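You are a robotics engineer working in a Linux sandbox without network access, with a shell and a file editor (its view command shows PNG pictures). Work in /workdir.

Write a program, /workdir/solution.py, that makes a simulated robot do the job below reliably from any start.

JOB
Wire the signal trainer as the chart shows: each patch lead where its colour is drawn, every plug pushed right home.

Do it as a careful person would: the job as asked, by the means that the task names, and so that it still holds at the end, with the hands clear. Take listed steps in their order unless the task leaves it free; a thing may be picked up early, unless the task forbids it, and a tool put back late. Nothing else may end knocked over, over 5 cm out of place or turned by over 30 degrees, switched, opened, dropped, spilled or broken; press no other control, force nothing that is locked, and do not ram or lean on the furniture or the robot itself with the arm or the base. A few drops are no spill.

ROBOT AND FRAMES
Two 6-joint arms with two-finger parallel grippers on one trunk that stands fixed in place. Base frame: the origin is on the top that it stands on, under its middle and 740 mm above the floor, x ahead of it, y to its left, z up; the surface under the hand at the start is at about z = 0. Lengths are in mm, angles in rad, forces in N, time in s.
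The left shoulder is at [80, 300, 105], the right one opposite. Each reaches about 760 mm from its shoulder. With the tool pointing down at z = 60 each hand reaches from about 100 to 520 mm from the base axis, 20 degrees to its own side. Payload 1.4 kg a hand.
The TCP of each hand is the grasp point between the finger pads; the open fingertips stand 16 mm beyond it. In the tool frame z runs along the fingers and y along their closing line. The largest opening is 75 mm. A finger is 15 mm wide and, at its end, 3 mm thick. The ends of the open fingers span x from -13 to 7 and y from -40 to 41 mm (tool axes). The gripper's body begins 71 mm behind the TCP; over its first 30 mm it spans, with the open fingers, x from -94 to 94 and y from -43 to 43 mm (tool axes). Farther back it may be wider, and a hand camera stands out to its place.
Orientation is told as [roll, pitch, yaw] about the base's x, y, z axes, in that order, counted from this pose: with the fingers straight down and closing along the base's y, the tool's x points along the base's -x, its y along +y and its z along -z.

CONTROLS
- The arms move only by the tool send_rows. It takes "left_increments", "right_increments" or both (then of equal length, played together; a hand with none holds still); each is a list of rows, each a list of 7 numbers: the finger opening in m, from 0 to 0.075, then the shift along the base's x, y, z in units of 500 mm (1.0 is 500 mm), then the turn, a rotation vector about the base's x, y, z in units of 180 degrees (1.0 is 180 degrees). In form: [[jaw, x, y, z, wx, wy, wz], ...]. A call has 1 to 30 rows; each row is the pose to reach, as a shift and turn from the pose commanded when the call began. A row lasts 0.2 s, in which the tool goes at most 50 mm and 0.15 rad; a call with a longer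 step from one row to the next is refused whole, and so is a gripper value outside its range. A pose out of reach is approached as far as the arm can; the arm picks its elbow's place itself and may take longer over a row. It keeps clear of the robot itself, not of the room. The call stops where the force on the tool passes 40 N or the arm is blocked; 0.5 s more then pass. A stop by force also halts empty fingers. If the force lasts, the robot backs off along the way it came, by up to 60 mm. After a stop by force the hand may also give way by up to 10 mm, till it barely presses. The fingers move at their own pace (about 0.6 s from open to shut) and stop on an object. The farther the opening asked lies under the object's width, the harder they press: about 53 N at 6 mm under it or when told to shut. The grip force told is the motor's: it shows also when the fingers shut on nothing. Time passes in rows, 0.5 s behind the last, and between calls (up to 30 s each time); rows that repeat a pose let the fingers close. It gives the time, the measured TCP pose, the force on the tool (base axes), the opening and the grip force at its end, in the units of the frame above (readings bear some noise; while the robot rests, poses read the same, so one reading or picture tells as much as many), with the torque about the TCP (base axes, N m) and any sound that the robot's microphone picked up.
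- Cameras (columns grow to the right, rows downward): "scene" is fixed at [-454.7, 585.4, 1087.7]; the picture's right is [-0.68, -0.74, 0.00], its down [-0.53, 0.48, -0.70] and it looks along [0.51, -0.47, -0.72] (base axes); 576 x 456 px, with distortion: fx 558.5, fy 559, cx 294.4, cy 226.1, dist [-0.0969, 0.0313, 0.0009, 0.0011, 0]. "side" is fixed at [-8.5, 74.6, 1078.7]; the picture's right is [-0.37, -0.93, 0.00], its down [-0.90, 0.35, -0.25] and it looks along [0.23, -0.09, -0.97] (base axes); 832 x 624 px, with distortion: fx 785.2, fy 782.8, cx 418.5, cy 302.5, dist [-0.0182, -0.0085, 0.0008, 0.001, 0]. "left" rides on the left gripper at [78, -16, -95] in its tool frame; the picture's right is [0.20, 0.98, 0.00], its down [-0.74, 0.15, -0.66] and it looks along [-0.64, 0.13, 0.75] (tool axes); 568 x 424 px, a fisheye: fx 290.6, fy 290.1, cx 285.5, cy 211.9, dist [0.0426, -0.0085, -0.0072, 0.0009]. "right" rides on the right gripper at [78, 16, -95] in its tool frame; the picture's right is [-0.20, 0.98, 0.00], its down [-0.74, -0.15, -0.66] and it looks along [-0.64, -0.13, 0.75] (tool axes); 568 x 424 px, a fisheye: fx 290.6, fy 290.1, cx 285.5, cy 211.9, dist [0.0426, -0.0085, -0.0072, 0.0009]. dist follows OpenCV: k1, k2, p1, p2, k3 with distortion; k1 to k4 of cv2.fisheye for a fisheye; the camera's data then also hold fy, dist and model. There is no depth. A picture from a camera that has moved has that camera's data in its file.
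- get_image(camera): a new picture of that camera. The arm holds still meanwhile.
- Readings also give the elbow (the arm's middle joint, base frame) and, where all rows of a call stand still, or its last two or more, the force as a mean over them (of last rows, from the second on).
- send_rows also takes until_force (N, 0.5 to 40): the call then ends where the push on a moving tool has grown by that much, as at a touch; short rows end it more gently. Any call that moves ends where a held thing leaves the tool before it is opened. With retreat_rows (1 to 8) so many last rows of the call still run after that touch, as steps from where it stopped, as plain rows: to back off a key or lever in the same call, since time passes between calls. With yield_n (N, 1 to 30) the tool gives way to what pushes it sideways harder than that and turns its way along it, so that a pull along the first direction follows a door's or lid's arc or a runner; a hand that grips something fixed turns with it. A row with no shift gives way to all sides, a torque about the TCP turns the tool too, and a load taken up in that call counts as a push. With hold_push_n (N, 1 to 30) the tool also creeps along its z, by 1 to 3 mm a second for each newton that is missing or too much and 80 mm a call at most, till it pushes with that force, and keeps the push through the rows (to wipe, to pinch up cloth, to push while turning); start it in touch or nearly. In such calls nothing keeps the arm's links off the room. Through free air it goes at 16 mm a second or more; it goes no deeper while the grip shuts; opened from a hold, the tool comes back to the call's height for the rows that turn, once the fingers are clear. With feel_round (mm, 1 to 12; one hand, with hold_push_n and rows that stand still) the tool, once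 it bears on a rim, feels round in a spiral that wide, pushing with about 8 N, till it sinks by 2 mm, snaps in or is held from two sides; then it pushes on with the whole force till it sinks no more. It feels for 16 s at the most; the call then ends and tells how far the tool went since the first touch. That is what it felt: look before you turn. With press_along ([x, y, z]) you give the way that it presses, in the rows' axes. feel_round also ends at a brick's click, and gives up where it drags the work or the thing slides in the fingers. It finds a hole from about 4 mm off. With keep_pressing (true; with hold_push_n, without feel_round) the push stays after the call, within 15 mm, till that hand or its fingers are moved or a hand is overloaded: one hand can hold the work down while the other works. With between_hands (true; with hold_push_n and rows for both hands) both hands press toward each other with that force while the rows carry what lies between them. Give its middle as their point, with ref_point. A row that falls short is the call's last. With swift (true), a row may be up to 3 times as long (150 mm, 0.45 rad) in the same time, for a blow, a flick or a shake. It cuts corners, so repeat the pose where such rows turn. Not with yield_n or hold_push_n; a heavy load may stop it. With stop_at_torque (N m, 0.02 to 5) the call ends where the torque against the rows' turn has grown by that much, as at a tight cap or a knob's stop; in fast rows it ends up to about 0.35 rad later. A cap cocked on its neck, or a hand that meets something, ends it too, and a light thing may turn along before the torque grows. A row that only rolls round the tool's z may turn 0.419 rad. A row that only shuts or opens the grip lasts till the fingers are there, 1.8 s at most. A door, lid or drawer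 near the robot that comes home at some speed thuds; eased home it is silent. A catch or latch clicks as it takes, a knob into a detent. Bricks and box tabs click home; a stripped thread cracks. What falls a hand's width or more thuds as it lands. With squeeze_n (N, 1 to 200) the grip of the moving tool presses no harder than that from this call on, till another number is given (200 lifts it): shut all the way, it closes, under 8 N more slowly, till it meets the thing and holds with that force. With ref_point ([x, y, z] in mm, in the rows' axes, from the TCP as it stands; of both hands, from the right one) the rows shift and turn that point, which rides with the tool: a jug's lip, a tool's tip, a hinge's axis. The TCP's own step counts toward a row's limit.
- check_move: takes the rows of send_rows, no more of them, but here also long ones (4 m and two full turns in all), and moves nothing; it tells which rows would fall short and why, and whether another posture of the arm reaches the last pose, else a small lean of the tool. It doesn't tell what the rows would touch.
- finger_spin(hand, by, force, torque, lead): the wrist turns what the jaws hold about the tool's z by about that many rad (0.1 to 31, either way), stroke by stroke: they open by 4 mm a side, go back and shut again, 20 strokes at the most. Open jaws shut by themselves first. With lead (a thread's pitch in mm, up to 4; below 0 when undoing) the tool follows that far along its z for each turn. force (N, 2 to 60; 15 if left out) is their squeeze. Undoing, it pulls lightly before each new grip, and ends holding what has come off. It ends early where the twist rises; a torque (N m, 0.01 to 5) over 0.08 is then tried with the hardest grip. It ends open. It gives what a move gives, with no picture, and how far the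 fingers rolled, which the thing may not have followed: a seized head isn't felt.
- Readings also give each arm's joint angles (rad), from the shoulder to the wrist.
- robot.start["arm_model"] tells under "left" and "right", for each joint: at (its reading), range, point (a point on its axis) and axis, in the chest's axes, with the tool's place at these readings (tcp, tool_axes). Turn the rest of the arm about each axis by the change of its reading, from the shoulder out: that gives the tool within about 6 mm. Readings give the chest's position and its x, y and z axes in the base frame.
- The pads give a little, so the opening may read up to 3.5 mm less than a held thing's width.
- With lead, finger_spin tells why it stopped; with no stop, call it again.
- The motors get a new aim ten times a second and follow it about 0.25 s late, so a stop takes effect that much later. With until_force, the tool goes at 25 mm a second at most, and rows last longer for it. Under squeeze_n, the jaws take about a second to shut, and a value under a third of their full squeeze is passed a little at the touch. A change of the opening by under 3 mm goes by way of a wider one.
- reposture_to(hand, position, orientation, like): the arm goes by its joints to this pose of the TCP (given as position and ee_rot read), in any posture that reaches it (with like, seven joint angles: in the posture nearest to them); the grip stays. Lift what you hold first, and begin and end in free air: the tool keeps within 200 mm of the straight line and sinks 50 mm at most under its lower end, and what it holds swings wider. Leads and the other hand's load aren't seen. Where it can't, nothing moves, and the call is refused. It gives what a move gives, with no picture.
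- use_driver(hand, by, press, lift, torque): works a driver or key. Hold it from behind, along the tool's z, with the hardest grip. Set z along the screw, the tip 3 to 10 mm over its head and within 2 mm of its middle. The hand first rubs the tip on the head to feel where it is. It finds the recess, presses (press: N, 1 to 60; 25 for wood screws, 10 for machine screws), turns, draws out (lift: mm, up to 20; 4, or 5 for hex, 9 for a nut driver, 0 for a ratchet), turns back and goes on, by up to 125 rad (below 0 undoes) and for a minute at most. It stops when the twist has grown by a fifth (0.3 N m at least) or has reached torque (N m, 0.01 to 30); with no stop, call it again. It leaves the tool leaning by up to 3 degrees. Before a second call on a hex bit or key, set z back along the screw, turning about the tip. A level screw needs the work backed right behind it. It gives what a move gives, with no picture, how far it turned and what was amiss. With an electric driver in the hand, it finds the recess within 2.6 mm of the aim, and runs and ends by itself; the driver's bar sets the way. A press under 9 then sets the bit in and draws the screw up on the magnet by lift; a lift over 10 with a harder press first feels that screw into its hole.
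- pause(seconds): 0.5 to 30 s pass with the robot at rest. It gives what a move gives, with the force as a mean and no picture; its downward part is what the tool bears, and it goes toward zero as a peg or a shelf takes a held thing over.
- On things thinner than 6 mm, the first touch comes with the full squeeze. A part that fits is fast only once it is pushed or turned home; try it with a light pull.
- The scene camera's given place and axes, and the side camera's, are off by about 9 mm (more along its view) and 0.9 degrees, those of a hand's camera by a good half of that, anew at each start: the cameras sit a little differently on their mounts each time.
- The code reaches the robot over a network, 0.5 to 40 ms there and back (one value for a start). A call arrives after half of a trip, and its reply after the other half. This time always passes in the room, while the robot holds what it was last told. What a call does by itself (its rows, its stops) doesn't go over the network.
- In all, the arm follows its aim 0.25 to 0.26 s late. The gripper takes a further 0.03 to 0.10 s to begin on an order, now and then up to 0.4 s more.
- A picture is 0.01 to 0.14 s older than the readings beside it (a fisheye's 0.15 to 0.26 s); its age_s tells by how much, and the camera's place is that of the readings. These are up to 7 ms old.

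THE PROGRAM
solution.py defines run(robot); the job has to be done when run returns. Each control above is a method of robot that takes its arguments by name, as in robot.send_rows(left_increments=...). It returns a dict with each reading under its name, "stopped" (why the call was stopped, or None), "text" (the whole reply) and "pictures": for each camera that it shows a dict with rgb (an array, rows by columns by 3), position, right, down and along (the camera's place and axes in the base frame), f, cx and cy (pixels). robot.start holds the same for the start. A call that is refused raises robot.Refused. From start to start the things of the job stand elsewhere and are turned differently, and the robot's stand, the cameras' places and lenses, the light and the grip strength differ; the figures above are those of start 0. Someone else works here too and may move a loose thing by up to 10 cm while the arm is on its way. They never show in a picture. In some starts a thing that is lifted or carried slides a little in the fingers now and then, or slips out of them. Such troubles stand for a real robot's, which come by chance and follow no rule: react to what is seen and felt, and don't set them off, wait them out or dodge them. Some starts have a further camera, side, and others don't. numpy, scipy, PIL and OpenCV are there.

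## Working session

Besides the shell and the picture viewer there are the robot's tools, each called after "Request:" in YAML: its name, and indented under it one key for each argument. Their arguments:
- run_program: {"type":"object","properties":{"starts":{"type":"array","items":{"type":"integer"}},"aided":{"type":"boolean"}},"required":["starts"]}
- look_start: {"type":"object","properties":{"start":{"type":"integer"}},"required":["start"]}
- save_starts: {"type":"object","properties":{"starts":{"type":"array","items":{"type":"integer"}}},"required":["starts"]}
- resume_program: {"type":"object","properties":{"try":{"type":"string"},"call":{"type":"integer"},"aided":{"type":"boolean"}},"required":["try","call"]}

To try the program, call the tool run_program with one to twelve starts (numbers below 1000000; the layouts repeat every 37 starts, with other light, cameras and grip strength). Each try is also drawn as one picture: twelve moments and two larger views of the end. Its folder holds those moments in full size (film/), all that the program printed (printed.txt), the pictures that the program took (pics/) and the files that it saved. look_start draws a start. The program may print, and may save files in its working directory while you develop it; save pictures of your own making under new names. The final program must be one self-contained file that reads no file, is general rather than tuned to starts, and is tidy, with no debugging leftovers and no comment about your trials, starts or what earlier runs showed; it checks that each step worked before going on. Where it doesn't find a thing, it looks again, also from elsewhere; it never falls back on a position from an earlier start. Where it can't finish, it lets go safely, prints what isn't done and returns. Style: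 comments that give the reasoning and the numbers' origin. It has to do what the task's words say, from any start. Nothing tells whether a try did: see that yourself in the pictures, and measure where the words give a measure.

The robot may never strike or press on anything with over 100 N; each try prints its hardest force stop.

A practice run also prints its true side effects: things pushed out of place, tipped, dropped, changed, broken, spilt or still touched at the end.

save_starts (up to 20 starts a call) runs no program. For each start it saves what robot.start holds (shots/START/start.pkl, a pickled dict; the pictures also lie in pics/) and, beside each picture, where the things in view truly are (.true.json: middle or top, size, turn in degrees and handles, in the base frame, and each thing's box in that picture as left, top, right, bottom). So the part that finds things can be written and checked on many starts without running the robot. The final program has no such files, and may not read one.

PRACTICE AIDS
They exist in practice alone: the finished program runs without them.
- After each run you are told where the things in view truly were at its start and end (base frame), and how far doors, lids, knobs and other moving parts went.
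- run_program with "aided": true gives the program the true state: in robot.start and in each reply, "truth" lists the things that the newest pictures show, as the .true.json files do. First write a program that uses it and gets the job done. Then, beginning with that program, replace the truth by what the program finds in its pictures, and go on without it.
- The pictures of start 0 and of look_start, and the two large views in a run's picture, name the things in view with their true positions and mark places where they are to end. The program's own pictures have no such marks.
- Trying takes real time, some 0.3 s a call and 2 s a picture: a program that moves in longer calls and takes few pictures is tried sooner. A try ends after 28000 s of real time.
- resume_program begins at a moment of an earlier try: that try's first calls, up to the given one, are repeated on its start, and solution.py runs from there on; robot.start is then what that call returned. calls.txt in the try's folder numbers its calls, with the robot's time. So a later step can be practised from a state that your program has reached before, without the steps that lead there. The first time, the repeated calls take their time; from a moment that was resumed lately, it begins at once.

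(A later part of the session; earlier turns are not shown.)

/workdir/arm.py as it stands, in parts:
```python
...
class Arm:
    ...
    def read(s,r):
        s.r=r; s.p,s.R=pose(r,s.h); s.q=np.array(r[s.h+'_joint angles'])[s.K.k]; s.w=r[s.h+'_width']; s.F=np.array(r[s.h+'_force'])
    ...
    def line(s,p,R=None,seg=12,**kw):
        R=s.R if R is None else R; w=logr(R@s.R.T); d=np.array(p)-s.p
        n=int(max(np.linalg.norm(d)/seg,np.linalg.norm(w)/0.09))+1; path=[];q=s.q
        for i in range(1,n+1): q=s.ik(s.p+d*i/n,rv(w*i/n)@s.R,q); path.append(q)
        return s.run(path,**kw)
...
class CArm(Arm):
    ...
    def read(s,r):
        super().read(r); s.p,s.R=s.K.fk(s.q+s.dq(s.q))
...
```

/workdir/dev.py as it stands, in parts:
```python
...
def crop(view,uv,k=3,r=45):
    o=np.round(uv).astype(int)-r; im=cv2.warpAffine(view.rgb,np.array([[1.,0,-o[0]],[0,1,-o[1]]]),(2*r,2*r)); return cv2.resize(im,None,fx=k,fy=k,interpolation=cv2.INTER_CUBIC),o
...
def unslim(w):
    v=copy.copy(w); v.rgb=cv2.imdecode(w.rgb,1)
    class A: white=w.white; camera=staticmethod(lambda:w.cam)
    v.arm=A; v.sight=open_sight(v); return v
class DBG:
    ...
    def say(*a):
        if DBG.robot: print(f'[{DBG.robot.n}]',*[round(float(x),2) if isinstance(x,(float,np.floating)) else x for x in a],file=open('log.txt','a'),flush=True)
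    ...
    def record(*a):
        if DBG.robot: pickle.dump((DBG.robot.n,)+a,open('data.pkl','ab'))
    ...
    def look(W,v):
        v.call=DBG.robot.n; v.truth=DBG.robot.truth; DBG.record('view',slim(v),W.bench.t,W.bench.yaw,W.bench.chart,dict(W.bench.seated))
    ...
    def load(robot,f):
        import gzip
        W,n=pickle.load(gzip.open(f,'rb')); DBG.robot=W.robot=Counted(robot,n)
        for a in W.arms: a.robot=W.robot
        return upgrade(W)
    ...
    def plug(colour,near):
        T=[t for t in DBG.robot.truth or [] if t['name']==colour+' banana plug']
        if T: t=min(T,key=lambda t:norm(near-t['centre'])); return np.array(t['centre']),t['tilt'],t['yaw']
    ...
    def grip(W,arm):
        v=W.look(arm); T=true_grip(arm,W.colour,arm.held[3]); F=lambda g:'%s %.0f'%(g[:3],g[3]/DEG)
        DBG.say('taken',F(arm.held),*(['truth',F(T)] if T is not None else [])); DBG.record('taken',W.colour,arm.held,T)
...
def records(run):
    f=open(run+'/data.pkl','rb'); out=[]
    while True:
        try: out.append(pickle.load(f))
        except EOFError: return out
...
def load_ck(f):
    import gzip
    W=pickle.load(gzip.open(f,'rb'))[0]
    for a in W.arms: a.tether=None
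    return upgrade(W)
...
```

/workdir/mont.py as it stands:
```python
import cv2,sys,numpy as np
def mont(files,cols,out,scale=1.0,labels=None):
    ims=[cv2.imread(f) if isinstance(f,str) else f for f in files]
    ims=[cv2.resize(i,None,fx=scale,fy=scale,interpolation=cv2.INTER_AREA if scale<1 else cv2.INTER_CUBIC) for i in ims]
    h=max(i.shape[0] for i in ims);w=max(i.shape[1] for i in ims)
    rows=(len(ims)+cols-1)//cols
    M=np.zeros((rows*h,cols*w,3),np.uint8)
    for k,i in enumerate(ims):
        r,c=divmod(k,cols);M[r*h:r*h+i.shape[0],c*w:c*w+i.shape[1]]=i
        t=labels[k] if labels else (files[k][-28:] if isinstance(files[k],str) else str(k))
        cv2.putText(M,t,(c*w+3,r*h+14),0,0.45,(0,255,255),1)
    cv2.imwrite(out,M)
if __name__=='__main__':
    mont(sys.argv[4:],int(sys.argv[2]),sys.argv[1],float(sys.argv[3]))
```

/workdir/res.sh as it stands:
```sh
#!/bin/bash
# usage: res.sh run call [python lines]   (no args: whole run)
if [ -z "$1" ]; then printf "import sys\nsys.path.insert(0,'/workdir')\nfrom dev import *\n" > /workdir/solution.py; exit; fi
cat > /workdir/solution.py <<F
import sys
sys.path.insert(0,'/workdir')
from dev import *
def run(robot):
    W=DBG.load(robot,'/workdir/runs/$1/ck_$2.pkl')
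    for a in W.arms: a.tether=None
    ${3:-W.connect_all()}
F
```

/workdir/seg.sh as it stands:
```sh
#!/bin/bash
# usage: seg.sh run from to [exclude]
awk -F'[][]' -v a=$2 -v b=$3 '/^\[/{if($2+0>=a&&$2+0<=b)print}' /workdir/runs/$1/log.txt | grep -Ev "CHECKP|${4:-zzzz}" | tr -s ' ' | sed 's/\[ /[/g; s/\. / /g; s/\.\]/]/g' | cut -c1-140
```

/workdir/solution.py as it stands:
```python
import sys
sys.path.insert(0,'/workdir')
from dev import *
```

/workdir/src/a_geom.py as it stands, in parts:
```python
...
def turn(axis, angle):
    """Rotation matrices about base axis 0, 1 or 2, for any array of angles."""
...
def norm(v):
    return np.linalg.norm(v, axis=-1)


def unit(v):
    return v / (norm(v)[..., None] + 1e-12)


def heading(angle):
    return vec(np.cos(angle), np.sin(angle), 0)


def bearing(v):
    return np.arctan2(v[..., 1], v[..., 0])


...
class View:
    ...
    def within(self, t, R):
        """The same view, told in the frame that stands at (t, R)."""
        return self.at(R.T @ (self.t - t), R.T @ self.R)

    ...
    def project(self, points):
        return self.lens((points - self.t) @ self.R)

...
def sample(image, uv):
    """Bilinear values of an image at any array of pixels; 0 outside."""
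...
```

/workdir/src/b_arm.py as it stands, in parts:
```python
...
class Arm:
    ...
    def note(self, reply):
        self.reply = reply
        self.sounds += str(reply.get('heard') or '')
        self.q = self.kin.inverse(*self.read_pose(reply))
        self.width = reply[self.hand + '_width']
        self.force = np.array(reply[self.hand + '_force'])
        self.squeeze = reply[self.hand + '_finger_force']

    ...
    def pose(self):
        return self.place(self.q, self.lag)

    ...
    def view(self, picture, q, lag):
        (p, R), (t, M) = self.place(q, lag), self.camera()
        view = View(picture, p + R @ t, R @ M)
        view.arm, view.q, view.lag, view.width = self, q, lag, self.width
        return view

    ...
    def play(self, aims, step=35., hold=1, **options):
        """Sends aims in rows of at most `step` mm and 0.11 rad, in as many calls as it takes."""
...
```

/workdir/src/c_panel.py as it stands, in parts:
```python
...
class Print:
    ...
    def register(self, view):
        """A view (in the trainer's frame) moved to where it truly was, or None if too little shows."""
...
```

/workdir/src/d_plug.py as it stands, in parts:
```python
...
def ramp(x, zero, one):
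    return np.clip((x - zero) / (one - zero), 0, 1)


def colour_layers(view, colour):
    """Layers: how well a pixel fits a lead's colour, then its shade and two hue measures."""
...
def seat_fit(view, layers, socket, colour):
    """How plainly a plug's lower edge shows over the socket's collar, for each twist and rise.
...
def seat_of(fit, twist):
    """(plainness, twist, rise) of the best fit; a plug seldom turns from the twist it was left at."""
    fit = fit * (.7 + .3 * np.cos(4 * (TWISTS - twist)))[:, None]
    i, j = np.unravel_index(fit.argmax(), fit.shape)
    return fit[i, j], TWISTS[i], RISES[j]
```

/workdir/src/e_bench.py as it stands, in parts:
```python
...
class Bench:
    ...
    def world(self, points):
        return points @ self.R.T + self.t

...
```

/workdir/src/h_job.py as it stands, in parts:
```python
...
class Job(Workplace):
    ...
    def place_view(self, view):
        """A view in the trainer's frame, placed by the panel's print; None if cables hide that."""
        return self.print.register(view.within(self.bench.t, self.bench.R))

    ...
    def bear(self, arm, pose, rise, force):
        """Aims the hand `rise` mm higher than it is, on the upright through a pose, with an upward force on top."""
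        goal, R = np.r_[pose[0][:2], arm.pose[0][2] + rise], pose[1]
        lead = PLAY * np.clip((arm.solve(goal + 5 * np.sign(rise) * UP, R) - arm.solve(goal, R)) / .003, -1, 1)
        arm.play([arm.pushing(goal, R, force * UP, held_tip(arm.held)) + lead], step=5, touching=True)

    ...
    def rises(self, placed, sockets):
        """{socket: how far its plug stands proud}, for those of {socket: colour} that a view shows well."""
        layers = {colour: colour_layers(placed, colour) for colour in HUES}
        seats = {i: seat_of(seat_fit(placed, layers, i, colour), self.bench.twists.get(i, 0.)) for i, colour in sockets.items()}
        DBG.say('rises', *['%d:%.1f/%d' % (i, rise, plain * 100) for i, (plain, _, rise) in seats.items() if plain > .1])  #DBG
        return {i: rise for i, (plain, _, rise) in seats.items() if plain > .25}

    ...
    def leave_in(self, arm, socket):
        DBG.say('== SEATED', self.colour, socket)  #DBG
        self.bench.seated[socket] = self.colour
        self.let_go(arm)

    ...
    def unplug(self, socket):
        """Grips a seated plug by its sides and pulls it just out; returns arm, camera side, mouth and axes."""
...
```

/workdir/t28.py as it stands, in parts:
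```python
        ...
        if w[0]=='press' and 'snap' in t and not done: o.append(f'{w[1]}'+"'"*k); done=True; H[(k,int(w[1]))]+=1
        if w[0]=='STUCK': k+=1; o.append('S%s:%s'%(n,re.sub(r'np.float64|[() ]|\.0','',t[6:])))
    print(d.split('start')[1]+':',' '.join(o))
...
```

View /workdir/v/a.png

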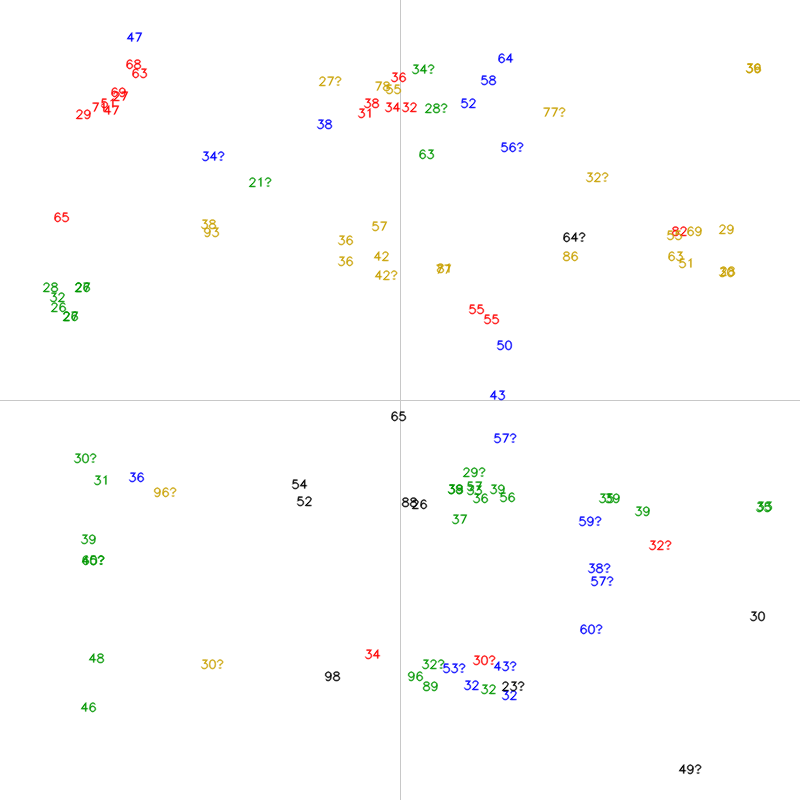

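```bash
cd /workdir && cat t55.py | head -30; python3 t55.py 036 037 038 041 | cut -c1-260 | head -30; python3 sm.py 036 | cut -c1-150 | head -4
```

```text
import glob,re,collections,numpy as np,sys
# per family and socket: insertions, those with a pinch, stirs spent on pinches
C=collections.defaultdict(list)
for d in sorted(sum((glob.glob(f'runs/{r}_start*') for r in sys.argv[1:]),[])):
    fam='C' if int(d.split('start')[1])%37 in (0,1,2,5,6,10,16,18,21,22,23) else 'O'
    sock=None; n=collections.Counter(); seen=set(); st=0
    for l in open(d+'/log.txt'):
        t=l.split('] ',1)[-1].strip()
        if t.startswith('== PLAN'): sock=int(t.split()[3])
        elif t.startswith('== RESEAT'): sock=int(t.split()[2]); n[sock]+=1
        elif t.startswith('peck'): seen.add(sock); st=0
        elif t.startswith('STUCK'):
            st+=1
            if st==2: n[sock]+=1
        elif t.startswith('== PROUD'): n[sock]+=1
    for s in seen: C[fam,s].append(n[s])
for f in 'CO':
    for s in (11,2,8,3,0,10,9,6,7,13,12,5): print(f,s,len(C[f,s]),[x for x in C[f,s] if x])
C 11 22 [2, 1]
C 2 22 [1, 1]
C 8 22 [1, 1]
C 3 19 [3]
C 0 15 [1, 1]
C 10 13 [1, 2, 2, 6, 2]
C 9 15 [1, 5, 3, 1, 1]
C 6 9 [1]
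C 7 11 [1]
C 13 9 []
C 12 9 [1]
C 5 5 [3]
O 11 26 []
O 2 26 [2, 4, 1, 3]
O 8 26 []
O 3 25 [1, 5, 4, 2]
O 0 21 [2, 1, 2]
O 10 22 [1, 3]
O 9 18 [1, 1]
O 6 18 [1]
O 7 18 [1]
O 13 15 [2, 5, 1]
O 12 15 [1]
O 5 13 [1, 3]
0: gre11R@52..✓ gre2R@99.✓ yel8L@137..✓ yel3L@182..✓ red10L@232 !turned red10L@264 !slip red10L@292 red10L@296 !slip red10L@327 !slip blu9L@353..✓ blu
1: gre11R@52..✓ gre2R@111... SWEEP 2 0.. SWEEP 2 1.. !nogo gre2R@252 !grip gre2R@271 !slip gre2R@304 !turned yel8L@336.✓ MV@389 yel3L@405 !heldup yel3
3: gre11R@29.✓ gre2R@66. SWEEP 2 0.. SWEEP 2 1.✓ yel8R@203.✓ yel3R@240.✓ red0R@277.✓ red10R@316.✓ blu9R@353.✓ blu6R@392.✓ bla7R@446.✓ bla13R@482 !down
5: gre11R@55..✓ gre2R@99.✓ yel8L@156.✓ yel3L@193... SWEEP 3 0.✓ red0L@301 !noturn red0L@351 red0L@355... SWEEP 0 0. SWEEP 0 1.. SWEEP 0 2.. !nogo red0
```

```bash
cd /workdir && ./seg.sh 037_start24 112 132 "down|plugs|outside" | head -24; ./seg.sh 037_start24 52 66 "down|plugs|outside|pivot" | head; ls runs/037_start24/ck_* | head -20 | tr '\n' ' '; cat t54.py | head -30
```

```text
[114] sway 2.08
[115] press 12 [1.4 -1 -16.5] [-0.6 0.5 14.9] 
[116] press 14 [1.3 -1.2 -17.4] [1.1 1 20.1] 
[117] heard snap
[117] press 16 [1 -0.9 -18.6] [-1.8 -1 19.8] snap
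[118] press 18 [0.5 -1.6 -20.1] [-0.8 -0.2 23.8] snap
[120] HOME grip [7.8 0.2 9.1] 19 side 0 tip err [-2.4 -0.9 0.3]
[122] rises 2:2.2/70
[122] == PROUD green 2
[124] pull 6.0 15.01 [-0.7 0.4 -9.5]
[125] heard pop
[125] pull 10.0 -7.3 [0.1 1.2 -3 ]
[125] == STIR 18
[126] stroke [-4.1 -17.5 0 ] end [-1.7 -6.1 0.3] [-3.5 -2.7 -2.2]
[127] stroke [4.1 17.5 0 ] end [2.5 2.9 4.1] [6.1 1.5 1.3]
[128] stroke [17.5 -4.1 0 ] end [5.5 -1.7 4.9] [6 -1.4 3.4]
[129] stroke [-17.5 4.1 0 ] end [-6.7 -0.1 2.3] [-6.7 0.5 -3.2]
[131] held [4.3 -0.7 9.8] 21 -> [4.3 -0.7 10.1] 24 sc 34 far 56@29 w 10.9 truth [8.7 2 6.4] 22
[131] sight 2 tip-hole [-2.6 -0.9 4.3] mouth-kin [0.4 -0.7 0.2]
[53] hover [-0.1 0.1 2.9] side 166.77 wound, spare [-108 275]
[54] held [-1.7 0.1 18.4] 22 -> [-2.6 -0.1 19.6] 23 sc 42 far 40@24 w 11.1 truth [1 0.4 18.9] 24
[54] sight 11 tip-hole [1 0.2 21.5] mouth-kin [-0.1 0.2 0.7]
[61] peck 1.15 [-0.4 -1.2 -6.5] [-0.8 0 4.3]
[62] press 10 [-0.7 -1.2 -12.6] [0 1.4 9.7] 
[63] heard snap
[63] press 12 [-1.3 -1.5 -17.3] [1.2 -0.2 15.9] snap
[64] press 14 [-1.8 -1.4 -19.1] [0.3 1 18.7] snap
[66] HOME grip [-1.1 -0.3 19.2] 20 side 1 tip err [-0.1 -0.3 -0.2]
runs/037_start24/ck_1071.pkl runs/037_start24/ck_1092.pkl runs/037_start24/ck_1153.pkl runs/037_start24/ck_1162.pkl runs/037_start24/ck_1181.pkl runs/037_start24/ck_1235.pkl runs/037_start24/ck_1244.pkl runs/037_start24/ck_26.pkl runs/037_start24/ck_263.pkl runs/037_start24/ck_307.pkl runs/037_start24/ck_390.pkl runs/037_start24/ck_438.pkl runs/037_start24/ck_522.pkl runs/037_start24/ck_570.pkl runs/037_start24/ck_620.pkl runs/037_start24/ck_665.pkl runs/037_start24/ck_70.pkl runs/037_start24/ck_716.pkl runs/037_start24/ck_798.pkl runs/037_start24/ck_893.pkl from dev import *
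import sys,re
# for each snap: force at the snap, immediate rise measure, later true height
rows=[]
for d in sorted(glob.glob('runs/03[678]_start*')+glob.glob('runs/04[1-9]_start*')):
    if not os.path.exists(d+'/log.txt') or not os.path.exists(d+'/data.pkl'): continue
    V=[(r[0],r[2].truth,r[3],r[4]) for r in records(d) if r[1]=='view']
    ev=[];last=None;P=[];rise=None
    for l in open(d+'/log.txt'):
        m=re.match(r'\[(\d+)\] *(.*)',l)
        if not m: continue
        n,t=int(m.group(1)),m.group(2); A=[np.array(x.split(),float) for x in re.findall(r'\[([-\d\. ]+)\]',t)]
        if t.startswith('peck'): P=[];rise=None
        elif t.startswith('press'): P.append((int(t.split()[1]),-A[0][2],A[1][2],'snap' in t))
        elif t.startswith('rises') and rise is None: rise=t[6:]
        elif t.startswith('== SEATED') or t.startswith('== PROUD'): ev.append((n,t.split()[2],int(t.split()[3]),P,rise,'PROUD' in t))
        elif t.startswith('pull') or t.startswith('about it'): 
            if ev and len(ev[-1])==6 and ev[-1][5]: ev[-1]+=(n,)
    for k,e in enumerate(ev):
        n,col,s,P,rise,proud=e[:6]
        nxt=[int(x) for x in re.findall(r'\[(\d+)\] == (?:RESEAT %d\b|REHANG %s)'%(s,col),open(d+'/log.txt').read()) if int(x)>n]
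        end=n if proud else min(nxt+[99999])
        Z=[]
        for c,T,t0,yaw in V:
            if n-1<=c<=end:
                for t in T or []:
                    if t['name']==col+' banana plug' and norm(((np.array(t['centre'])-t0)@turn(2,yaw))[:2]-SOCKETS[s,:2])<12 and 57<t['centre'][2]<70: Z.append(t['centre'][2])
        i=[j for j,p in enumerate(P) if p[3]]
        if Z and i: rows.append((d[5:].replace('_start',':'),n,col,s,Z[0],max(Z),len(P),P[i[0]],P[-1],rise,P[max(i[0]-1,0)]))
pickle.dump(rows,open('snaps.pkl','wb'))
```

```bash
cd /workdir && cat > e56.py <<'E'
from dev import *
def shot(W,arm,tag,socket):
    v=W.look(arm); t=DBG.plug('green',W.bench.world(SOCKETS[socket])); pl=W.place_view(v)
    cam=None if pl is None else pl.t
    DBG.say('SHOT',tag,'t',DBG.robot.t,'z',t and t[0][2],'cam z',cam is not None and cam[2],'rise',pl and W.rises(pl,{socket:'green'}),arm.sounds); DBG.record('tag',tag,socket)
def series(W,arm,socket,tag):
    arm.play([arm.q],touching=True); shot(W,arm,tag+'relaxed',socket)
    arm.grip(24.,squeeze_n=200); shot(W,arm,tag+'open0',socket)
    for i,s in enumerate((2,3,5,10,20)):
        arm.note(W.robot.pause(seconds=s)); shot(W,arm,tag+'open%d'%(i+1),socket)
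def again(W,arm,socket,tag):
    mouth=W.bench.world(SOCKETS[socket])
    arm.grip(0.,squeeze_n=200); arm.sounds=''; shot(W,arm,tag+'regrip',socket); pose=arm.pose
    for f in (6,12,18):
        W.bear(arm,pose,-2,-f); DBG.say('press',f,arm.force,arm.sounds); shot(W,arm,tag+'press%d'%f,socket)
def go(robot):
    W=DBG.load(robot,'/workdir/runs/037_start24/ck_70.pkl'); W.colour='green'
    arm=W.arms[1]; arm.note(robot.start); arm.lag=np.zeros(6); arm.jaw=0.; arm.tether=None; arm.held=np.array([7.8,0,9.1,20*DEG]); W.active=arm
    W.bench.twists[2]=bearing(arm.pose[1][:,1])-W.bench.yaw
    series(W,arm,2,'a'); again(W,arm,2,'b'); series(W,arm,2,'c')
    W.leave_in(arm,2)
    W.bench.twists[11]=(166.77-90)*DEG
    W.withdraw=lambda *a:True
    arm,side,mouth,R=W.unplug(11); arm.play([arm.q],touching=True); arm.grip(24.)
    again(W,arm,11,'d'); series(W,arm,11,'e')
E
printf "import sys\nsys.path.insert(0,'/workdir')\nfrom e56 import go as run\n" > solution.py
```

```text
(no output)
```

Request:
resume_program:
  try: "037_start24"
  call: 119
  aided: true

```text
start 24: the program ran to its end; ended at 376 s after 68 calls; force stops 0; side effects: green patch is still touched; picture: runs/043_start24/film.png
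truly, at the start (base frame, mm): red patch lead middle [100.0, -99.0, 3.0]; red banana plug middle [142.0, -194.0, 6.0], turned -61.0 degrees; red banana plug middle [175.0, -171.0, 6.0], turned -63.0 degrees; green patch lead middle [136.0, -548.0, 3.0]; green banana plug middle [118.0, -446.0, 6.0], turned -81.0 degrees; green banana plug middle [158.0, -447.0, 6.0], turned -90.0 degrees; yellow patch lead middle [326.0, 24.0, 3.0]; yellow banana plug middle [289.0, -72.0, 6.0], turned -85.0 degrees; yellow banana plug middle [328.0, -79.0, 6.0], turned -103.0 degrees; white patch lead middle [342.0, -599.0, 4.0]; white banana plug middle [285.0, -513.0, 6.0], turned 47.0 degrees; white banana plug middle [324.0, -496.0, 6.0], turned -4.0 degrees; blue patch lead middle [384.0, 8.0, 3.0]; blue banana plug middle [370.0, -94.0, 6.0], turned -90.0 degrees; blue banana plug middle [410.0, -92.0, 6.0], turned -82.0 degrees; black patch lead middle [358.0, -630.0, 4.0]
truly, at the end (base frame, mm): red patch lead middle [100.0, -99.0, 3.0]; red banana plug middle [142.0, -194.0, 6.0], turned -61.0 degrees; red banana plug middle [175.0, -171.0, 6.0], turned -63.0 degrees; green patch lead middle [343.0, -245.0, 72.0]; green banana plug middle [353.0, -233.0, 62.0], turned 12.0 degrees; green banana plug middle [288.0, -306.0, 60.0], turned 167.0 degrees; yellow patch lead middle [326.0, 24.0, 3.0]; yellow banana plug middle [289.0, -72.0, 6.0], turned -85.0 degrees; yellow banana plug middle [328.0, -79.0, 6.0], turned -103.0 degrees; white patch lead middle [342.0, -599.0, 4.0]; white banana plug middle [285.0, -513.0, 6.0], turned 47.0 degrees; white banana plug middle [324.0, -496.0, 6.0], turned -4.0 degrees; blue patch lead middle [384.0, 8.0, 3.0]; blue banana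 plug middle [370.0, -94.0, 6.0], turned -90.0 degrees; blue banana plug middle [410.0, -92.0, 6.0], turned -82.0 degrees; black patch lead middle [358.0, -630.0, 4.0]
```

```bash
cd /workdir && ./res.sh; grep -E "SHOT|heard|press" runs/043_start24/log.txt | sed 's/np.float64//g' | cut -c1-130 | head -50
```

```text
[72] SHOT arelaxed t 214.5 z 62.0 cam z 141.28 rise {2: (2.25)} snap
[74] SHOT aopen0 t 215.6 z 62.0 cam z 141.28 rise {2: (2.25)} snap
[76] SHOT aopen1 t 218.4 z 62.0 cam z 141.23 rise {2: (2.25)} snap
[78] SHOT aopen2 t 222.1 z 62.0 cam z 141.13 rise {2: (2.25)} snap
[80] SHOT aopen3 t 227.8 z 62.0 cam z 140.98 rise {2: (2.25)} snap
[82] SHOT aopen4 t 238.5 z 62.0 cam z 140.76 rise {2: (2.25)} snap
[84] SHOT aopen5 t 259.2 z 62.0 cam z 140.37 rise {2: (2.25)} snap
[86] SHOT bregrip t 260.4 z 62.0 cam z 140.49 rise {2: (2.5)} 
[87] press 6 [-3.4 -0.9 12.5] 
[88] SHOT bpress6 t 262.3 z 62.0 cam z 140.49 rise {2: (2.5)} 
[89] press 12 [-0.5 -0.3 18.3] 
[90] SHOT bpress12 t 264.0 z 62.0 cam z 140.22 rise {2: (2.25)} 
[91] press 18 [ 0.6  0.4 23.4] 
[92] SHOT bpress18 t 265.8 z 61.0 cam z 139.8 rise {2: (2.0)} 
[94] SHOT crelaxed t 267.1 z 61.0 cam z 139.9 rise {2: (2.25)} 
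[96] SHOT copen0 t 268.2 z 62.0 cam z 138.95 rise {2: (2.5)} 
[98] SHOT copen1 t 270.9 z 62.0 cam z 138.89 rise {2: (2.25)} 
[100] SHOT copen2 t 274.6 z 62.0 cam z 138.84 rise {2: (2.25)} 
[102] SHOT copen3 t 280.3 z 62.0 cam z 138.69 rise {2: (2.25)} 
[104] SHOT copen4 t 291.0 z 62.0 cam z 138.47 rise {2: (2.25)} 
[106] SHOT copen5 t 311.8 z 62.0 cam z 138.16 rise {2: (2.5)} 
[118] SHOT dregrip t 324.9 z 60.0 cam z 143.34 rise {11: (-0.25)} 
[119] press 6 [-0.4 -0.1 11.7] 
[120] SHOT dpress6 t 326.8 z 60.0 cam z 143.31 rise {11: (-0.25)} 
[121] press 12 [-0.1  0.1 15.8] 
[122] SHOT dpress12 t 328.5 z 60.0 cam z 143.22 rise {11: (-0.25)} 
[123] press 18 [ 1.3  0.1 21.7] 
[124] SHOT dpress18 t 330.3 z 60.0 cam z 142.8 rise {11: (-0.5)} 
[126] SHOT erelaxed t 331.6 z 60.0 cam z 142.72 rise {11: (-0.25)} 
[128] SHOT eopen0 t 332.8 z 60.0 cam z 142.68 rise {11: (-0.25)} 
[130] SHOT eopen1 t 335.5 z 60.0 cam z 142.57 rise {11: (-0.25)} 
[132] SHOT eopen2 t 339.2 z 60.0 cam z 142.43 rise {11: (-0.25)} 
[134] SHOT eopen3 t 344.9 z 60.0 cam z 142.22 rise {11: (-0.5)} 
[136] SHOT eopen4 t 355.6 z 60.0 cam z 141.94 rise {11: (-0.5)} 
[138] SHOT eopen5 t 376.4 z 60.0 cam z 141.51 rise {11: (-0.5)} 
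```

```bash
cd /workdir && cat > t60.py <<'E'
from dev import *
import re,sys
from multiprocessing import Pool
# all placed views with the seated plugs' true heights
def one(d):
    out=[]; cks=sorted(glob.glob(d+'/ck_*.pkl'),key=lambda f:int(f.split('_')[-1][:-4]))
    if not cks or not os.path.exists(d+'/data.pkl'): return out
    W=load_ck(cks[0]); log=open(d+'/log.txt').read()
    C=[int(x) for x in re.findall(r'\[(\d+)\] CHECKPOINT',log)]; E=[int(x) for x in re.findall(r'\[(\d+)\] == EXAMINED',log)]
    I=[int(x) for x in re.findall(r'\[(\d+)\] rises',log)]
    for r in records(d):
        if r[1]!='view': continue
        e=[e for e in E if max(c for c in C if c<e)<r[0]<=e]
        if not e and r[0] not in I: continue
        v=unslim(r[2]); pl=W.print.register(v.within(r[3],turn(2,r[4])))
        if pl is None: continue
        Z={}
        for t in r[2].truth or []:
            if 'banana' in t['name']:
                l=(np.array(t['centre'])-r[3])@turn(2,r[4]); k=norm(SOCKETS[:,:2]-l[:2]).argmin()
                if norm(SOCKETS[k,:2]-l[:2])<12 and 57<l[2]<70: Z[int(k)]=t['centre'][2]
        w=copy.copy(r[2]); w.t,w.R=pl.t,pl.R; w.truth=None
        nxt=[c for c in C if c>=r[0]]; tw=load_ck(d+'/ck_%d.pkl'%(nxt[0] if nxt and os.path.exists(d+'/ck_%d.pkl'%nxt[0]) else C[-1])).bench.twists if e else None
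        out.append((d[5:],r[0],e[0] if e else None,w,dict(r[5]),Z,tw))
    return out
if __name__=='__main__':
    with Pool(6) as P: D=sum(P.map(one,sorted(sum((glob.glob(f'runs/{r}_start*') for r in sys.argv[1:]),[]))),[])
    pickle.dump(D,open('placed.pkl','wb')); print(len(D),sum(d[2] is not None for d in D))
E
nproc; time python3 t60.py 037 038 041; grep -h EXAMINED runs/041_start{14,20}/log.txt | sed 's/(\[[0-9, ]*\], /(/g; s/ //g' | cut -c1-420
```

```text
2
[948]==EXAMINED13{2:([]),11:([0.75,0.25,0.25,0.25]),3:([0.0,0.25]),8:([0.0,0.5,0.25,0.25]),0:([0.25]),10:([0.5,0.25]),6:([0.5,0.75,0.25,0.5]),9:([1.75,2.25,1.75,1.75,1.75,4.0]),7:([0.5,1.0,6.25]),13:([0.5,0.5,0.5]),5:([0.75,6.0,0.25]),12:([1.75,1.5,1.25,1.25,1.0])}
[1049]==EXAMINED16{2:([]),11:([0.75,0.75,0.25,0.5,0.25,1.0]),3:([]),8:([0.0,0.75,0.5,0.25,0.5]),0:([]),10:([0.5]),6:([0.25,0.25]),9:([1.25,1.5,1.0,0.5,1.25,0.75,0.5,1.0]),7:([1.25,0.75]),13:([0.75,0.5,1.0]),5:([0.5,0.25]),12:([1.5,1.5,1.25,1.0,1.25,1.0])}
[999]==EXAMINED10{2:([0.5,0.25]),11:([0.5,0.5,0.25,0.25,0.25]),3:([2.5,2.75,2.5]),8:([0.0,0.5,0.25]),0:([0.75,0.5]),10:([0.75,0.5]),6:([0.0,0.0,0.5]),9:([0.75,1.25,0.75]),7:([-0.5,0.5]),13:([0.5,0.0,0.0]),5:([0.25,1.25,1.0]),12:([0.25,0.25,0.5,0.25])}
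[1094]==EXAMINED9{2:([0.25,0.5]),11:([0.25,0.25,0.0,0.25,0.0]),3:([0.75,1.25,2.0]),8:([0.5,0.25]),0:([0.5,0.0]),10:([0.25,0.25,0.25]),6:([-0.5,0.5,0.25,0.5,0.25]),9:([0.75,1.0,1.0,0.25]),7:([0.0,0.25]),13:([0.75,0.5,0.0,0.75,0.0]),5:([1.0,5.25,0.75,0.75]),12:([0.25,0.25,0.5,0.25,0.5])}multiprocessing.pool.RemoteTraceback: 
"""
Traceback (most recent call last):
  File "/workdir/t60.py", line 24, in one
    out.append((d[5:],r[0],e[0] if e else None,w,dict(r[5]),Z,tw))
                                                 ~~~~^^^^^^
ValueError: dictionary update sequence element #0 has length 3; 2 is required
"""

The above exception was the direct cause of the following exception:

Traceback (most recent call last):
  File "/workdir/t60.py", line 27, in <module>
    with Pool(6) as P: D=sum(P.map(one,sorted(sum((glob.glob(f'runs/{r}_start*') for r in sys.argv[1:]),[]))),[])
                             ~~~~~^^^^^^^^^^^^^^^^^^^^^^^^^^^^^^^^^^^^^^^^^^^^^^^^^^^^^^^^^^^^^^^^^^^^^^^^^^^
ValueError: dictionary update sequence element #0 has length 3; 2 is required

real	0m2.611s
user	0m3.345s
sys	0m1.331s
```

```bash
cd /workdir && sed -i 's/dict(r\[5\])/dict(r[6])/; s/Pool(6)/Pool(2)/' t60.py && time python3 t60.py 037 038 041 && cat > t61.py <<'E'
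from dev import *
D=pickle.load(open('placed.pkl','rb'))
G=collections.defaultdict(list)
for d in D:
    if d[2]: G[d[0],d[2]].append(d)
for k,g in G.items():
    Z=collections.defaultdict(list)
    for d in g:
        for s,z in d[5].items(): Z[s].append(int(z))
    print(k,len(g),{s:(z[0],z[-1]) for s,z in Z.items() if max(z)>60})
E
python3 t61.py | cut -c1-150
```

```text
617 314
('037_start1', 1077) 5 {}
('037_start11', 1032) 5 {3: (62, 62)}
('037_start18', 1026) 6 {10: (63, 63)}
('037_start19', 835) 5 {}
('037_start2', 543) 6 {8: (61, 61)}
('037_start24', 1092) 6 {}
('037_start24', 1153) 14 {}
('037_start24', 1181) 6 {}
('037_start24', 1235) 15 {}
('037_start25', 733) 7 {}
('037_start4', 812) 7 {}
('037_start4', 1075) 5 {}
('037_start5', 459) 6 {}
('037_start5', 1024) 7 {}
('037_start8', 1148) 7 {}
('037_start9', 1066) 11 {}
('041_start0', 1144) 16 {10: (63, 63)}
('041_start0', 1280) 18 {10: (61, 61)}
('041_start12', 1215) 13 {}
('041_start14', 948) 11 {9: (63, 63)}
('041_start14', 1049) 14 {9: (62, 62)}
('041_start15', 824) 20 {0: (62, 62)}
('041_start15', 1010) 18 {}
('041_start20', 999) 9 {3: (63, 63), 12: (61, 61), 9: (61, 61)}
('041_start20', 1094) 9 {3: (61, 61), 12: (61, 61), 9: (61, 61)}
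('041_start22', 836) 13 {}
('041_start23', 1108) 14 {}
('041_start26', 771) 14 {0: (63, 63)}
('041_start26', 895) 13 {}
('041_start5', 1080) 7 {}
('041_start6', 791) 7 {}
real	0m35.298s
user	1m1.710s
sys	0m4.615s
```

```bash
cd /workdir && cat > pr.py <<'E'
from dev import *
import sys
D=pickle.load(open('placed.pkl','rb')); ims=[];L=[]
for a in sys.argv[2:]:
    run,e,k,n=a.split(':'); k=int(k); run=run.replace('_','_start'); c=0
    for d in D:
        if d[0]==run and d[2]==int(e):
            v=unslim(d[3]); uv=v.project(SOCKETS[k]+10*UP)
            if sample(v.sight,uv[None])[0] and c<int(n):
                r=int(290*26/norm(v.t-SOCKETS[k])); c+=1
                ims.append(cv2.resize(crop(v,uv,1,r)[0][...,::-1].copy(),(190,190),interpolation=cv2.INTER_CUBIC)); L.append('%s:%d e%d z%s'%(run[9:],d[1],np.arcsin(unit(v.t-SOCKETS[k])[2])/DEG,d[5].get(k)))
mont(ims,int(sys.argv[1]),'v/a.png',1,labels=L)
E
python3 pr.py 7 041_14:1049:9:7 041_20:1094:3:7 041_0:1280:10:7 041_15:824:0:7
```

```text
(no output)
```

View /workdir/v/a.png

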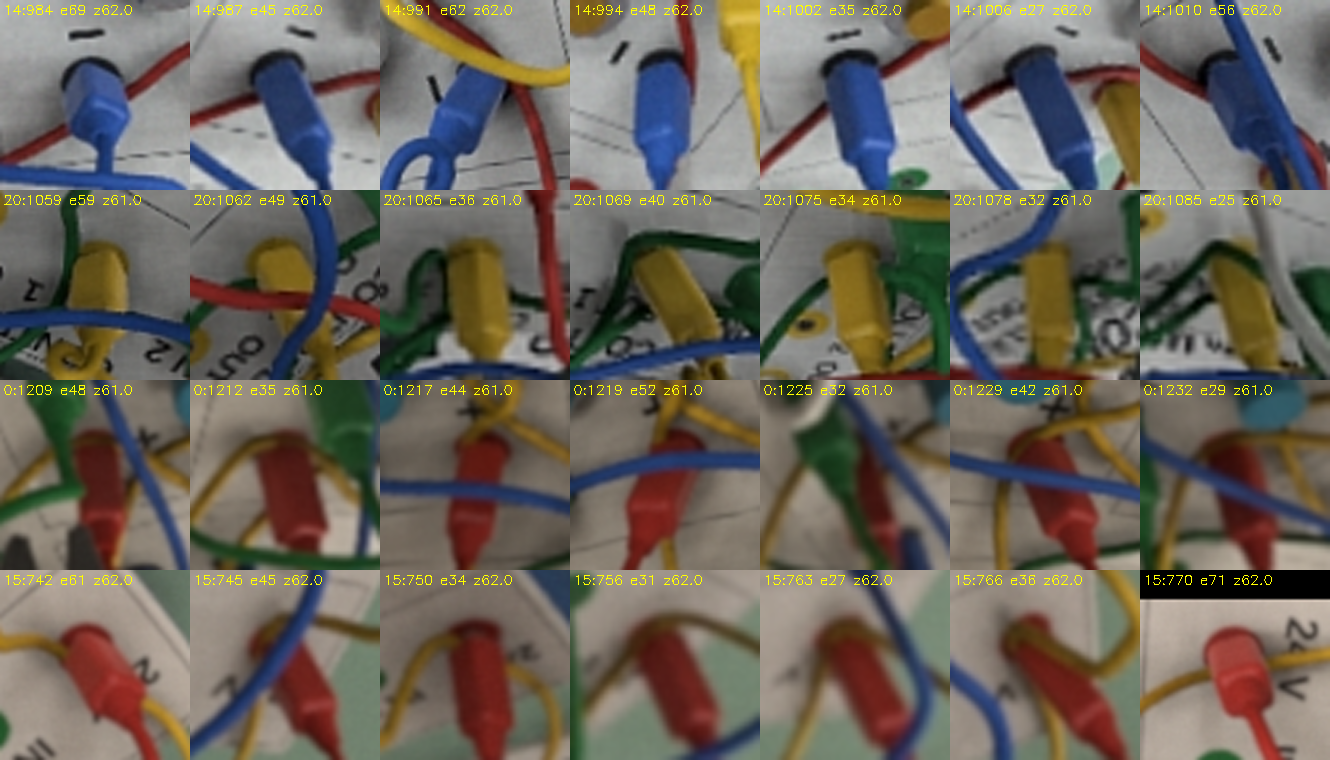

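```bash
cd /workdir && cat > t62.py <<'E'
from dev import *
S=pickle.load(open('snaps.pkl','rb'))
H=collections.defaultdict(collections.Counter)
for r in S: H[min(int(r[5]),63)][(r[7][0]+10*(r[6]>7))]+=1
for z in sorted(H): print(z,sorted(H[z].items()))
D=pickle.load(open('placed.pkl','rb'))
G=collections.defaultdict(list)
for d in D:
    if d[2]: G[d[0],d[2]].append(d)
def hugging(view,layers,socket,colour):
    ring=SOCKETS[socket]+(np.array([8.5,10.5])[:,None,None]*heading(np.arange(24)*np.pi/12))[None]+np.array([2.5,4.5])[:,None,None,None]*UP
    ring=ring.reshape(-1,3); ray=unit(view.t-ring)
    s=np.arange(-10,50,1.5)[:,None,None]; line=ring+s*ray-SOCKETS[socket]
    inside=(norm(line[...,:2])<np.where(line[...,2]<30,8.3,4))&(line[...,2]>-.5)&(line[...,2]<40)
    before,behind=(inside&(s[...,0]>0)).any(0),(inside&(s[...,0]<=0)).any(0)
    uv=view.project(ring); F=np.array([ramp(sample(layers[c],uv)[...,0],.15,.6) for c in HUES])
    known=np.array([~before&~(behind&(c==colour or c[0]==COLLARS[socket] or c=='black'and COLLARS[socket]=='k'))&(sample(view.sight,uv)>0) for c in HUES])
    known=known&~((F[:4].max(0)>.5)&(F<.5))
    return F*known,known
out=[]
for k,g in G.items():
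    A=collections.defaultdict(list); Z={}; Rs=collections.defaultdict(list)
    for d in g:
        v=unslim(d[3]); layers={c:colour_layers(v,c) for c in HUES}; Z.update(d[5])
        for s,c in d[4].items():
            if norm(v.t-SOCKETS[s])<300:
                A[s].append(hugging(v,layers,s,c))
                p,_,r=seat_of(seat_fit(v,layers,s,c),(d[6] or {}).get(s,0.))
                if p>.25: Rs[s].append(r)
    for s in A: out.append((k,s,g[0][4].get(s),Z.get(s),np.array(A[s]),Rs[s]))
pickle.dump(out,open('hug.pkl','wb'))
print(COLLARS)
E
time python3 t62.py; cat > t63.py <<'E'
from dev import *
out=pickle.load(open('hug.pkl','rb')); rows=[]
for k,s,c,z,A,R in out:
    F,K=A.sum(0); sc=(F/(K+1.))[[0,1,2,3,5]]; 
    rows.append((sc.max(),k[0][1:].replace('_start',':'),k[1],s,z,['r','y','b','g','k'][sc.max(1).argmax()],len(A),np.median(R) if R else -9))
rows.sort(key=lambda r:-r[0])
for i,r in enumerate(rows):
    if i<32 or (r[4] or 0)>60: print(i,'%.2f %s@%d s%d z%s %s n%d rise %.1f'%r)
print(len(rows),np.percentile([r[0] for r in rows],[50,75,90])*100)
E
python3 t63.py
```

```text
60 [(10, 5), (12, 84), (14, 47), (16, 27), (18, 8), (20, 4), (22, 13), (24, 6), (26, 1), (30, 1)]
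61 [(12, 1), (16, 3), (28, 1)]
62 [(14, 4), (16, 2), (18, 1), (20, 1), (22, 1), (24, 1), (26, 1), (28, 1)]
63 [(14, 3), (16, 1), (20, 2), (24, 1), (30, 1)]
rggyyykkrkrkrk
0 0.93 41:0@1144 s10 z63.0 y n15 rise 2.5
1 0.92 41:0@1280 s10 z61.0 y n15 rise 1.5
2 0.92 41:15@824 s0 z62.0 y n14 rise 2.0
3 0.91 41:0@1280 s11 z60.0 k n18 rise 0.4
4 0.89 41:0@1280 s12 z60.0 k n17 rise 1.5
5 0.89 41:14@1049 s8 z60.0 r n13 rise 0.5
6 0.88 41:14@948 s8 z60.0 r n10 rise 0.2
7 0.87 41:0@1144 s9 z60.0 k n11 rise 0.6
8 0.86 41:14@948 s9 z63.0 k n11 rise 1.8
9 0.86 41:14@1049 s9 z62.0 r n14 rise 1.0
10 0.86 41:22@836 s12 z60.0 k n11 rise 1.2
11 0.86 41:26@771 s0 z63.0 y n8 rise 1.6
12 0.85 41:15@1010 s8 z60.0 k n14 rise 1.0
13 0.84 41:0@1144 s8 z60.0 k n11 rise 0.4
14 0.84 41:0@1280 s9 z60.0 k n13 rise 0.5
15 0.84 41:0@1144 s12 z60.0 k n15 rise 1.8
16 0.83 41:0@1280 s8 z60.0 k n12 rise 0.5
17 0.83 41:12@1215 s10 z60.0 k n12 rise 0.0
18 0.83 41:15@1010 s5 z60.0 k n15 rise 1.0
19 0.83 41:26@895 s8 z60.0 k n11 rise 0.0
20 0.81 37:18@1026 s10 z63.0 y n6 rise 2.1
21 0.81 41:15@824 s8 z60.0 k n15 rise 0.5
22 0.81 41:22@836 s10 z60.0 k n13 rise 0.5
23 0.80 41:22@836 s11 z60.0 k n13 rise 0.8
24 0.80 41:6@791 s10 zNone y n5 rise 6.0
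25 0.80 37:24@1153 s8 z60.0 k n11 rise 0.1
26 0.80 37:25@733 s10 zNone k n7 rise 1.8
27 0.80 41:0@1144 s11 z60.0 k n16 rise 1.0
28 0.80 41:12@1215 s3 z60.0 k n9 rise 0.8
29 0.80 41:15@824 s10 z60.0 k n20 rise 1.5
30 0.80 41:15@824 s12 z60.0 k n15 rise 1.2
31 0.80 41:15@824 s5 z60.0 k n14 rise 1.2
33 0.80 41:20@999 s3 z63.0 g n5 rise 2.5
34 0.80 41:20@999 s12 z61.0 k n6 rise 0.2
35 0.80 41:20@1094 s12 z61.0 k n7 rise 0.2
45 0.78 41:20@1094 s3 z61.0 g n6 rise 1.2
83 0.73 37:2@543 s8 z61.0 y n6 rise 1.0
106 0.67 37:11@1032 s3 z62.0 g n3 rise 2.5
246 0.50 41:20@999 s9 z61.0 k n7 rise 0.8
251 0.50 41:20@1094 s9 z61.0 k n7 rise 0.9
299 [64.8 75.  80. ]
real	0m43.839s
user	0m43.585s
sys	0m0.572s
```

```bash
cd /workdir && sed -i 's/\[\[0,1,2,3,5\]\]/[:4]/; s/i<32/i<30/' t63.py && python3 t63.py
```

```text
0 0.93 41:0@1144 s10 z63.0 y n15 rise 2.5
1 0.92 41:0@1280 s10 z61.0 y n15 rise 1.5
2 0.92 41:15@824 s0 z62.0 y n14 rise 2.0
3 0.89 41:14@1049 s8 z60.0 r n13 rise 0.5
4 0.88 41:14@948 s8 z60.0 r n10 rise 0.2
5 0.86 41:14@1049 s9 z62.0 r n14 rise 1.0
6 0.86 41:26@771 s0 z63.0 y n8 rise 1.6
7 0.85 41:14@948 s9 z63.0 r n11 rise 1.8
8 0.81 37:18@1026 s10 z63.0 y n6 rise 2.1
9 0.80 41:6@791 s10 zNone y n5 rise 6.0
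10 0.80 41:20@999 s3 z63.0 g n5 rise 2.5
11 0.80 41:26@895 s9 z60.0 r n12 rise 0.5
12 0.80 41:6@791 s9 zNone g n4 rise 3.8
13 0.78 41:20@1094 s3 z61.0 g n6 rise 1.2
14 0.78 37:9@1066 s11 z60.0 b n10 rise 1.0
15 0.78 41:0@1144 s2 z60.0 r n10 rise 0.8
16 0.78 37:25@733 s10 zNone g n7 rise 1.8
17 0.75 37:24@1092 s9 z60.0 y n5 rise -9.0
18 0.75 37:24@1153 s3 z60.0 g n12 rise 1.4
19 0.75 37:24@1235 s2 z60.0 g n13 rise 0.2
20 0.75 37:25@733 s11 zNone r n6 rise 0.2
21 0.75 37:5@1024 s9 z60.0 b n5 rise 5.4
22 0.75 41:0@1144 s9 z60.0 g n11 rise 0.6
23 0.75 41:14@948 s0 z60.0 y n8 rise 0.2
24 0.75 41:26@771 s8 z60.0 r n10 rise 1.5
25 0.73 37:24@1153 s2 z60.0 y n13 rise 6.0
26 0.73 37:2@543 s8 z61.0 y n6 rise 1.0
27 0.73 37:9@1066 s3 z60.0 g n6 rise 3.6
28 0.73 41:0@1280 s2 z60.0 y n12 rise 1.2
29 0.73 41:14@1049 s0 z60.0 y n10 rise -9.0
34 0.67 37:11@1032 s3 z62.0 g n3 rise 2.5
173 0.33 41:20@999 s9 z61.0 y n7 rise 0.8
176 0.33 41:20@1094 s9 z61.0 y n7 rise 0.9
239 0.12 41:20@999 s12 z61.0 y n6 rise 0.2
244 0.09 41:20@1094 s12 z61.0 y n7 rise 0.2
299 [40.  50.  71.7]
```

```bash
cd /workdir && cat > t63.py <<'E'
from dev import *
out=pickle.load(open('hug.pkl','rb'))
def two(sc):
    return np.max([np.minimum(sc,np.roll(sc,k,-1)) for k in range(4,13)],0)
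for name,f in (('inner',lambda F,K:((F+.4)/(K+.8)).reshape(4,2,2,24)[:,:,0].max(1)),('inner low',lambda F,K:((F+.4)/(K+.8)).reshape(4,2,2,24)[:,0,0]),
   ('strict low',lambda F,K:(F/(F+.5+3*(K-F))).reshape(4,2,2,24)[:,0,0])):
  for tw in (0,1):
    rows=[]
    for k,s,c,z,A,R in out:
        if z is None: continue
        F,K=A.sum(0)[:,:4]; sc=f(F,K); sc=two(sc) if tw else sc
        rows.append((sc.max(),k[0][1:].replace('_start',':'),s,z,np.median(R) if R else -9))
    rows.sort(key=lambda r:-r[0])
    print(name,tw,' '.join('%d:%.2f(%d)'%(i,r[0],r[3]) for i,r in enumerate(rows) if r[3]>60 and r[1:3] not in (('41:20',9),('41:20',12))),'| p90 %.2f'%rows[25][0])
E
python3 t63.py
```

```text
inner 0 0:0.97(61) 1:0.96(63) 2:0.96(62) 3:0.94(63) 4:0.92(63) 5:0.92(63) 6:0.92(63) 7:0.91(62) 8:0.90(61) 41:0.78(62) 45:0.78(61) | p90 0.86
inner 1 0:0.91(63) 1:0.89(61) 2:0.87(62) 3:0.86(63) 10:0.79(61) 11:0.79(63) 22:0.78(63) 26:0.78(63) 47:0.53(62) 56:0.50(62) 68:0.50(61) | p90 0.78
inner low 0 0:0.97(61) 1:0.96(63) 2:0.96(62) 3:0.94(63) 4:0.92(63) 5:0.92(63) 6:0.91(63) 7:0.91(62) 8:0.90(61) 31:0.78(62) 35:0.78(61) | p90 0.82
inner low 1 0:0.91(63) 1:0.87(62) 4:0.79(63) 5:0.79(63) 13:0.78(63) 14:0.78(61) 17:0.78(63) 19:0.77(61) 41:0.50(62) 53:0.50(61) 135:0.50(62) | p90 0.65
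strict low 0 0:0.96(61) 1:0.95(63) 2:0.95(62) 3:0.92(63) 4:0.89(63) 5:0.89(63) 6:0.88(63) 7:0.87(62) 9:0.86(61) 28:0.67(62) 32:0.67(61) | p90 0.67
strict low 1 0:0.83(63) 2:0.80(62) 4:0.67(63) 11:0.67(63) 12:0.67(63) 13:0.67(61) 16:0.67(63) 20:0.56(61) 38:0.22(61) 54:0.20(62) 151:0.02(62) | p90 0.39
```

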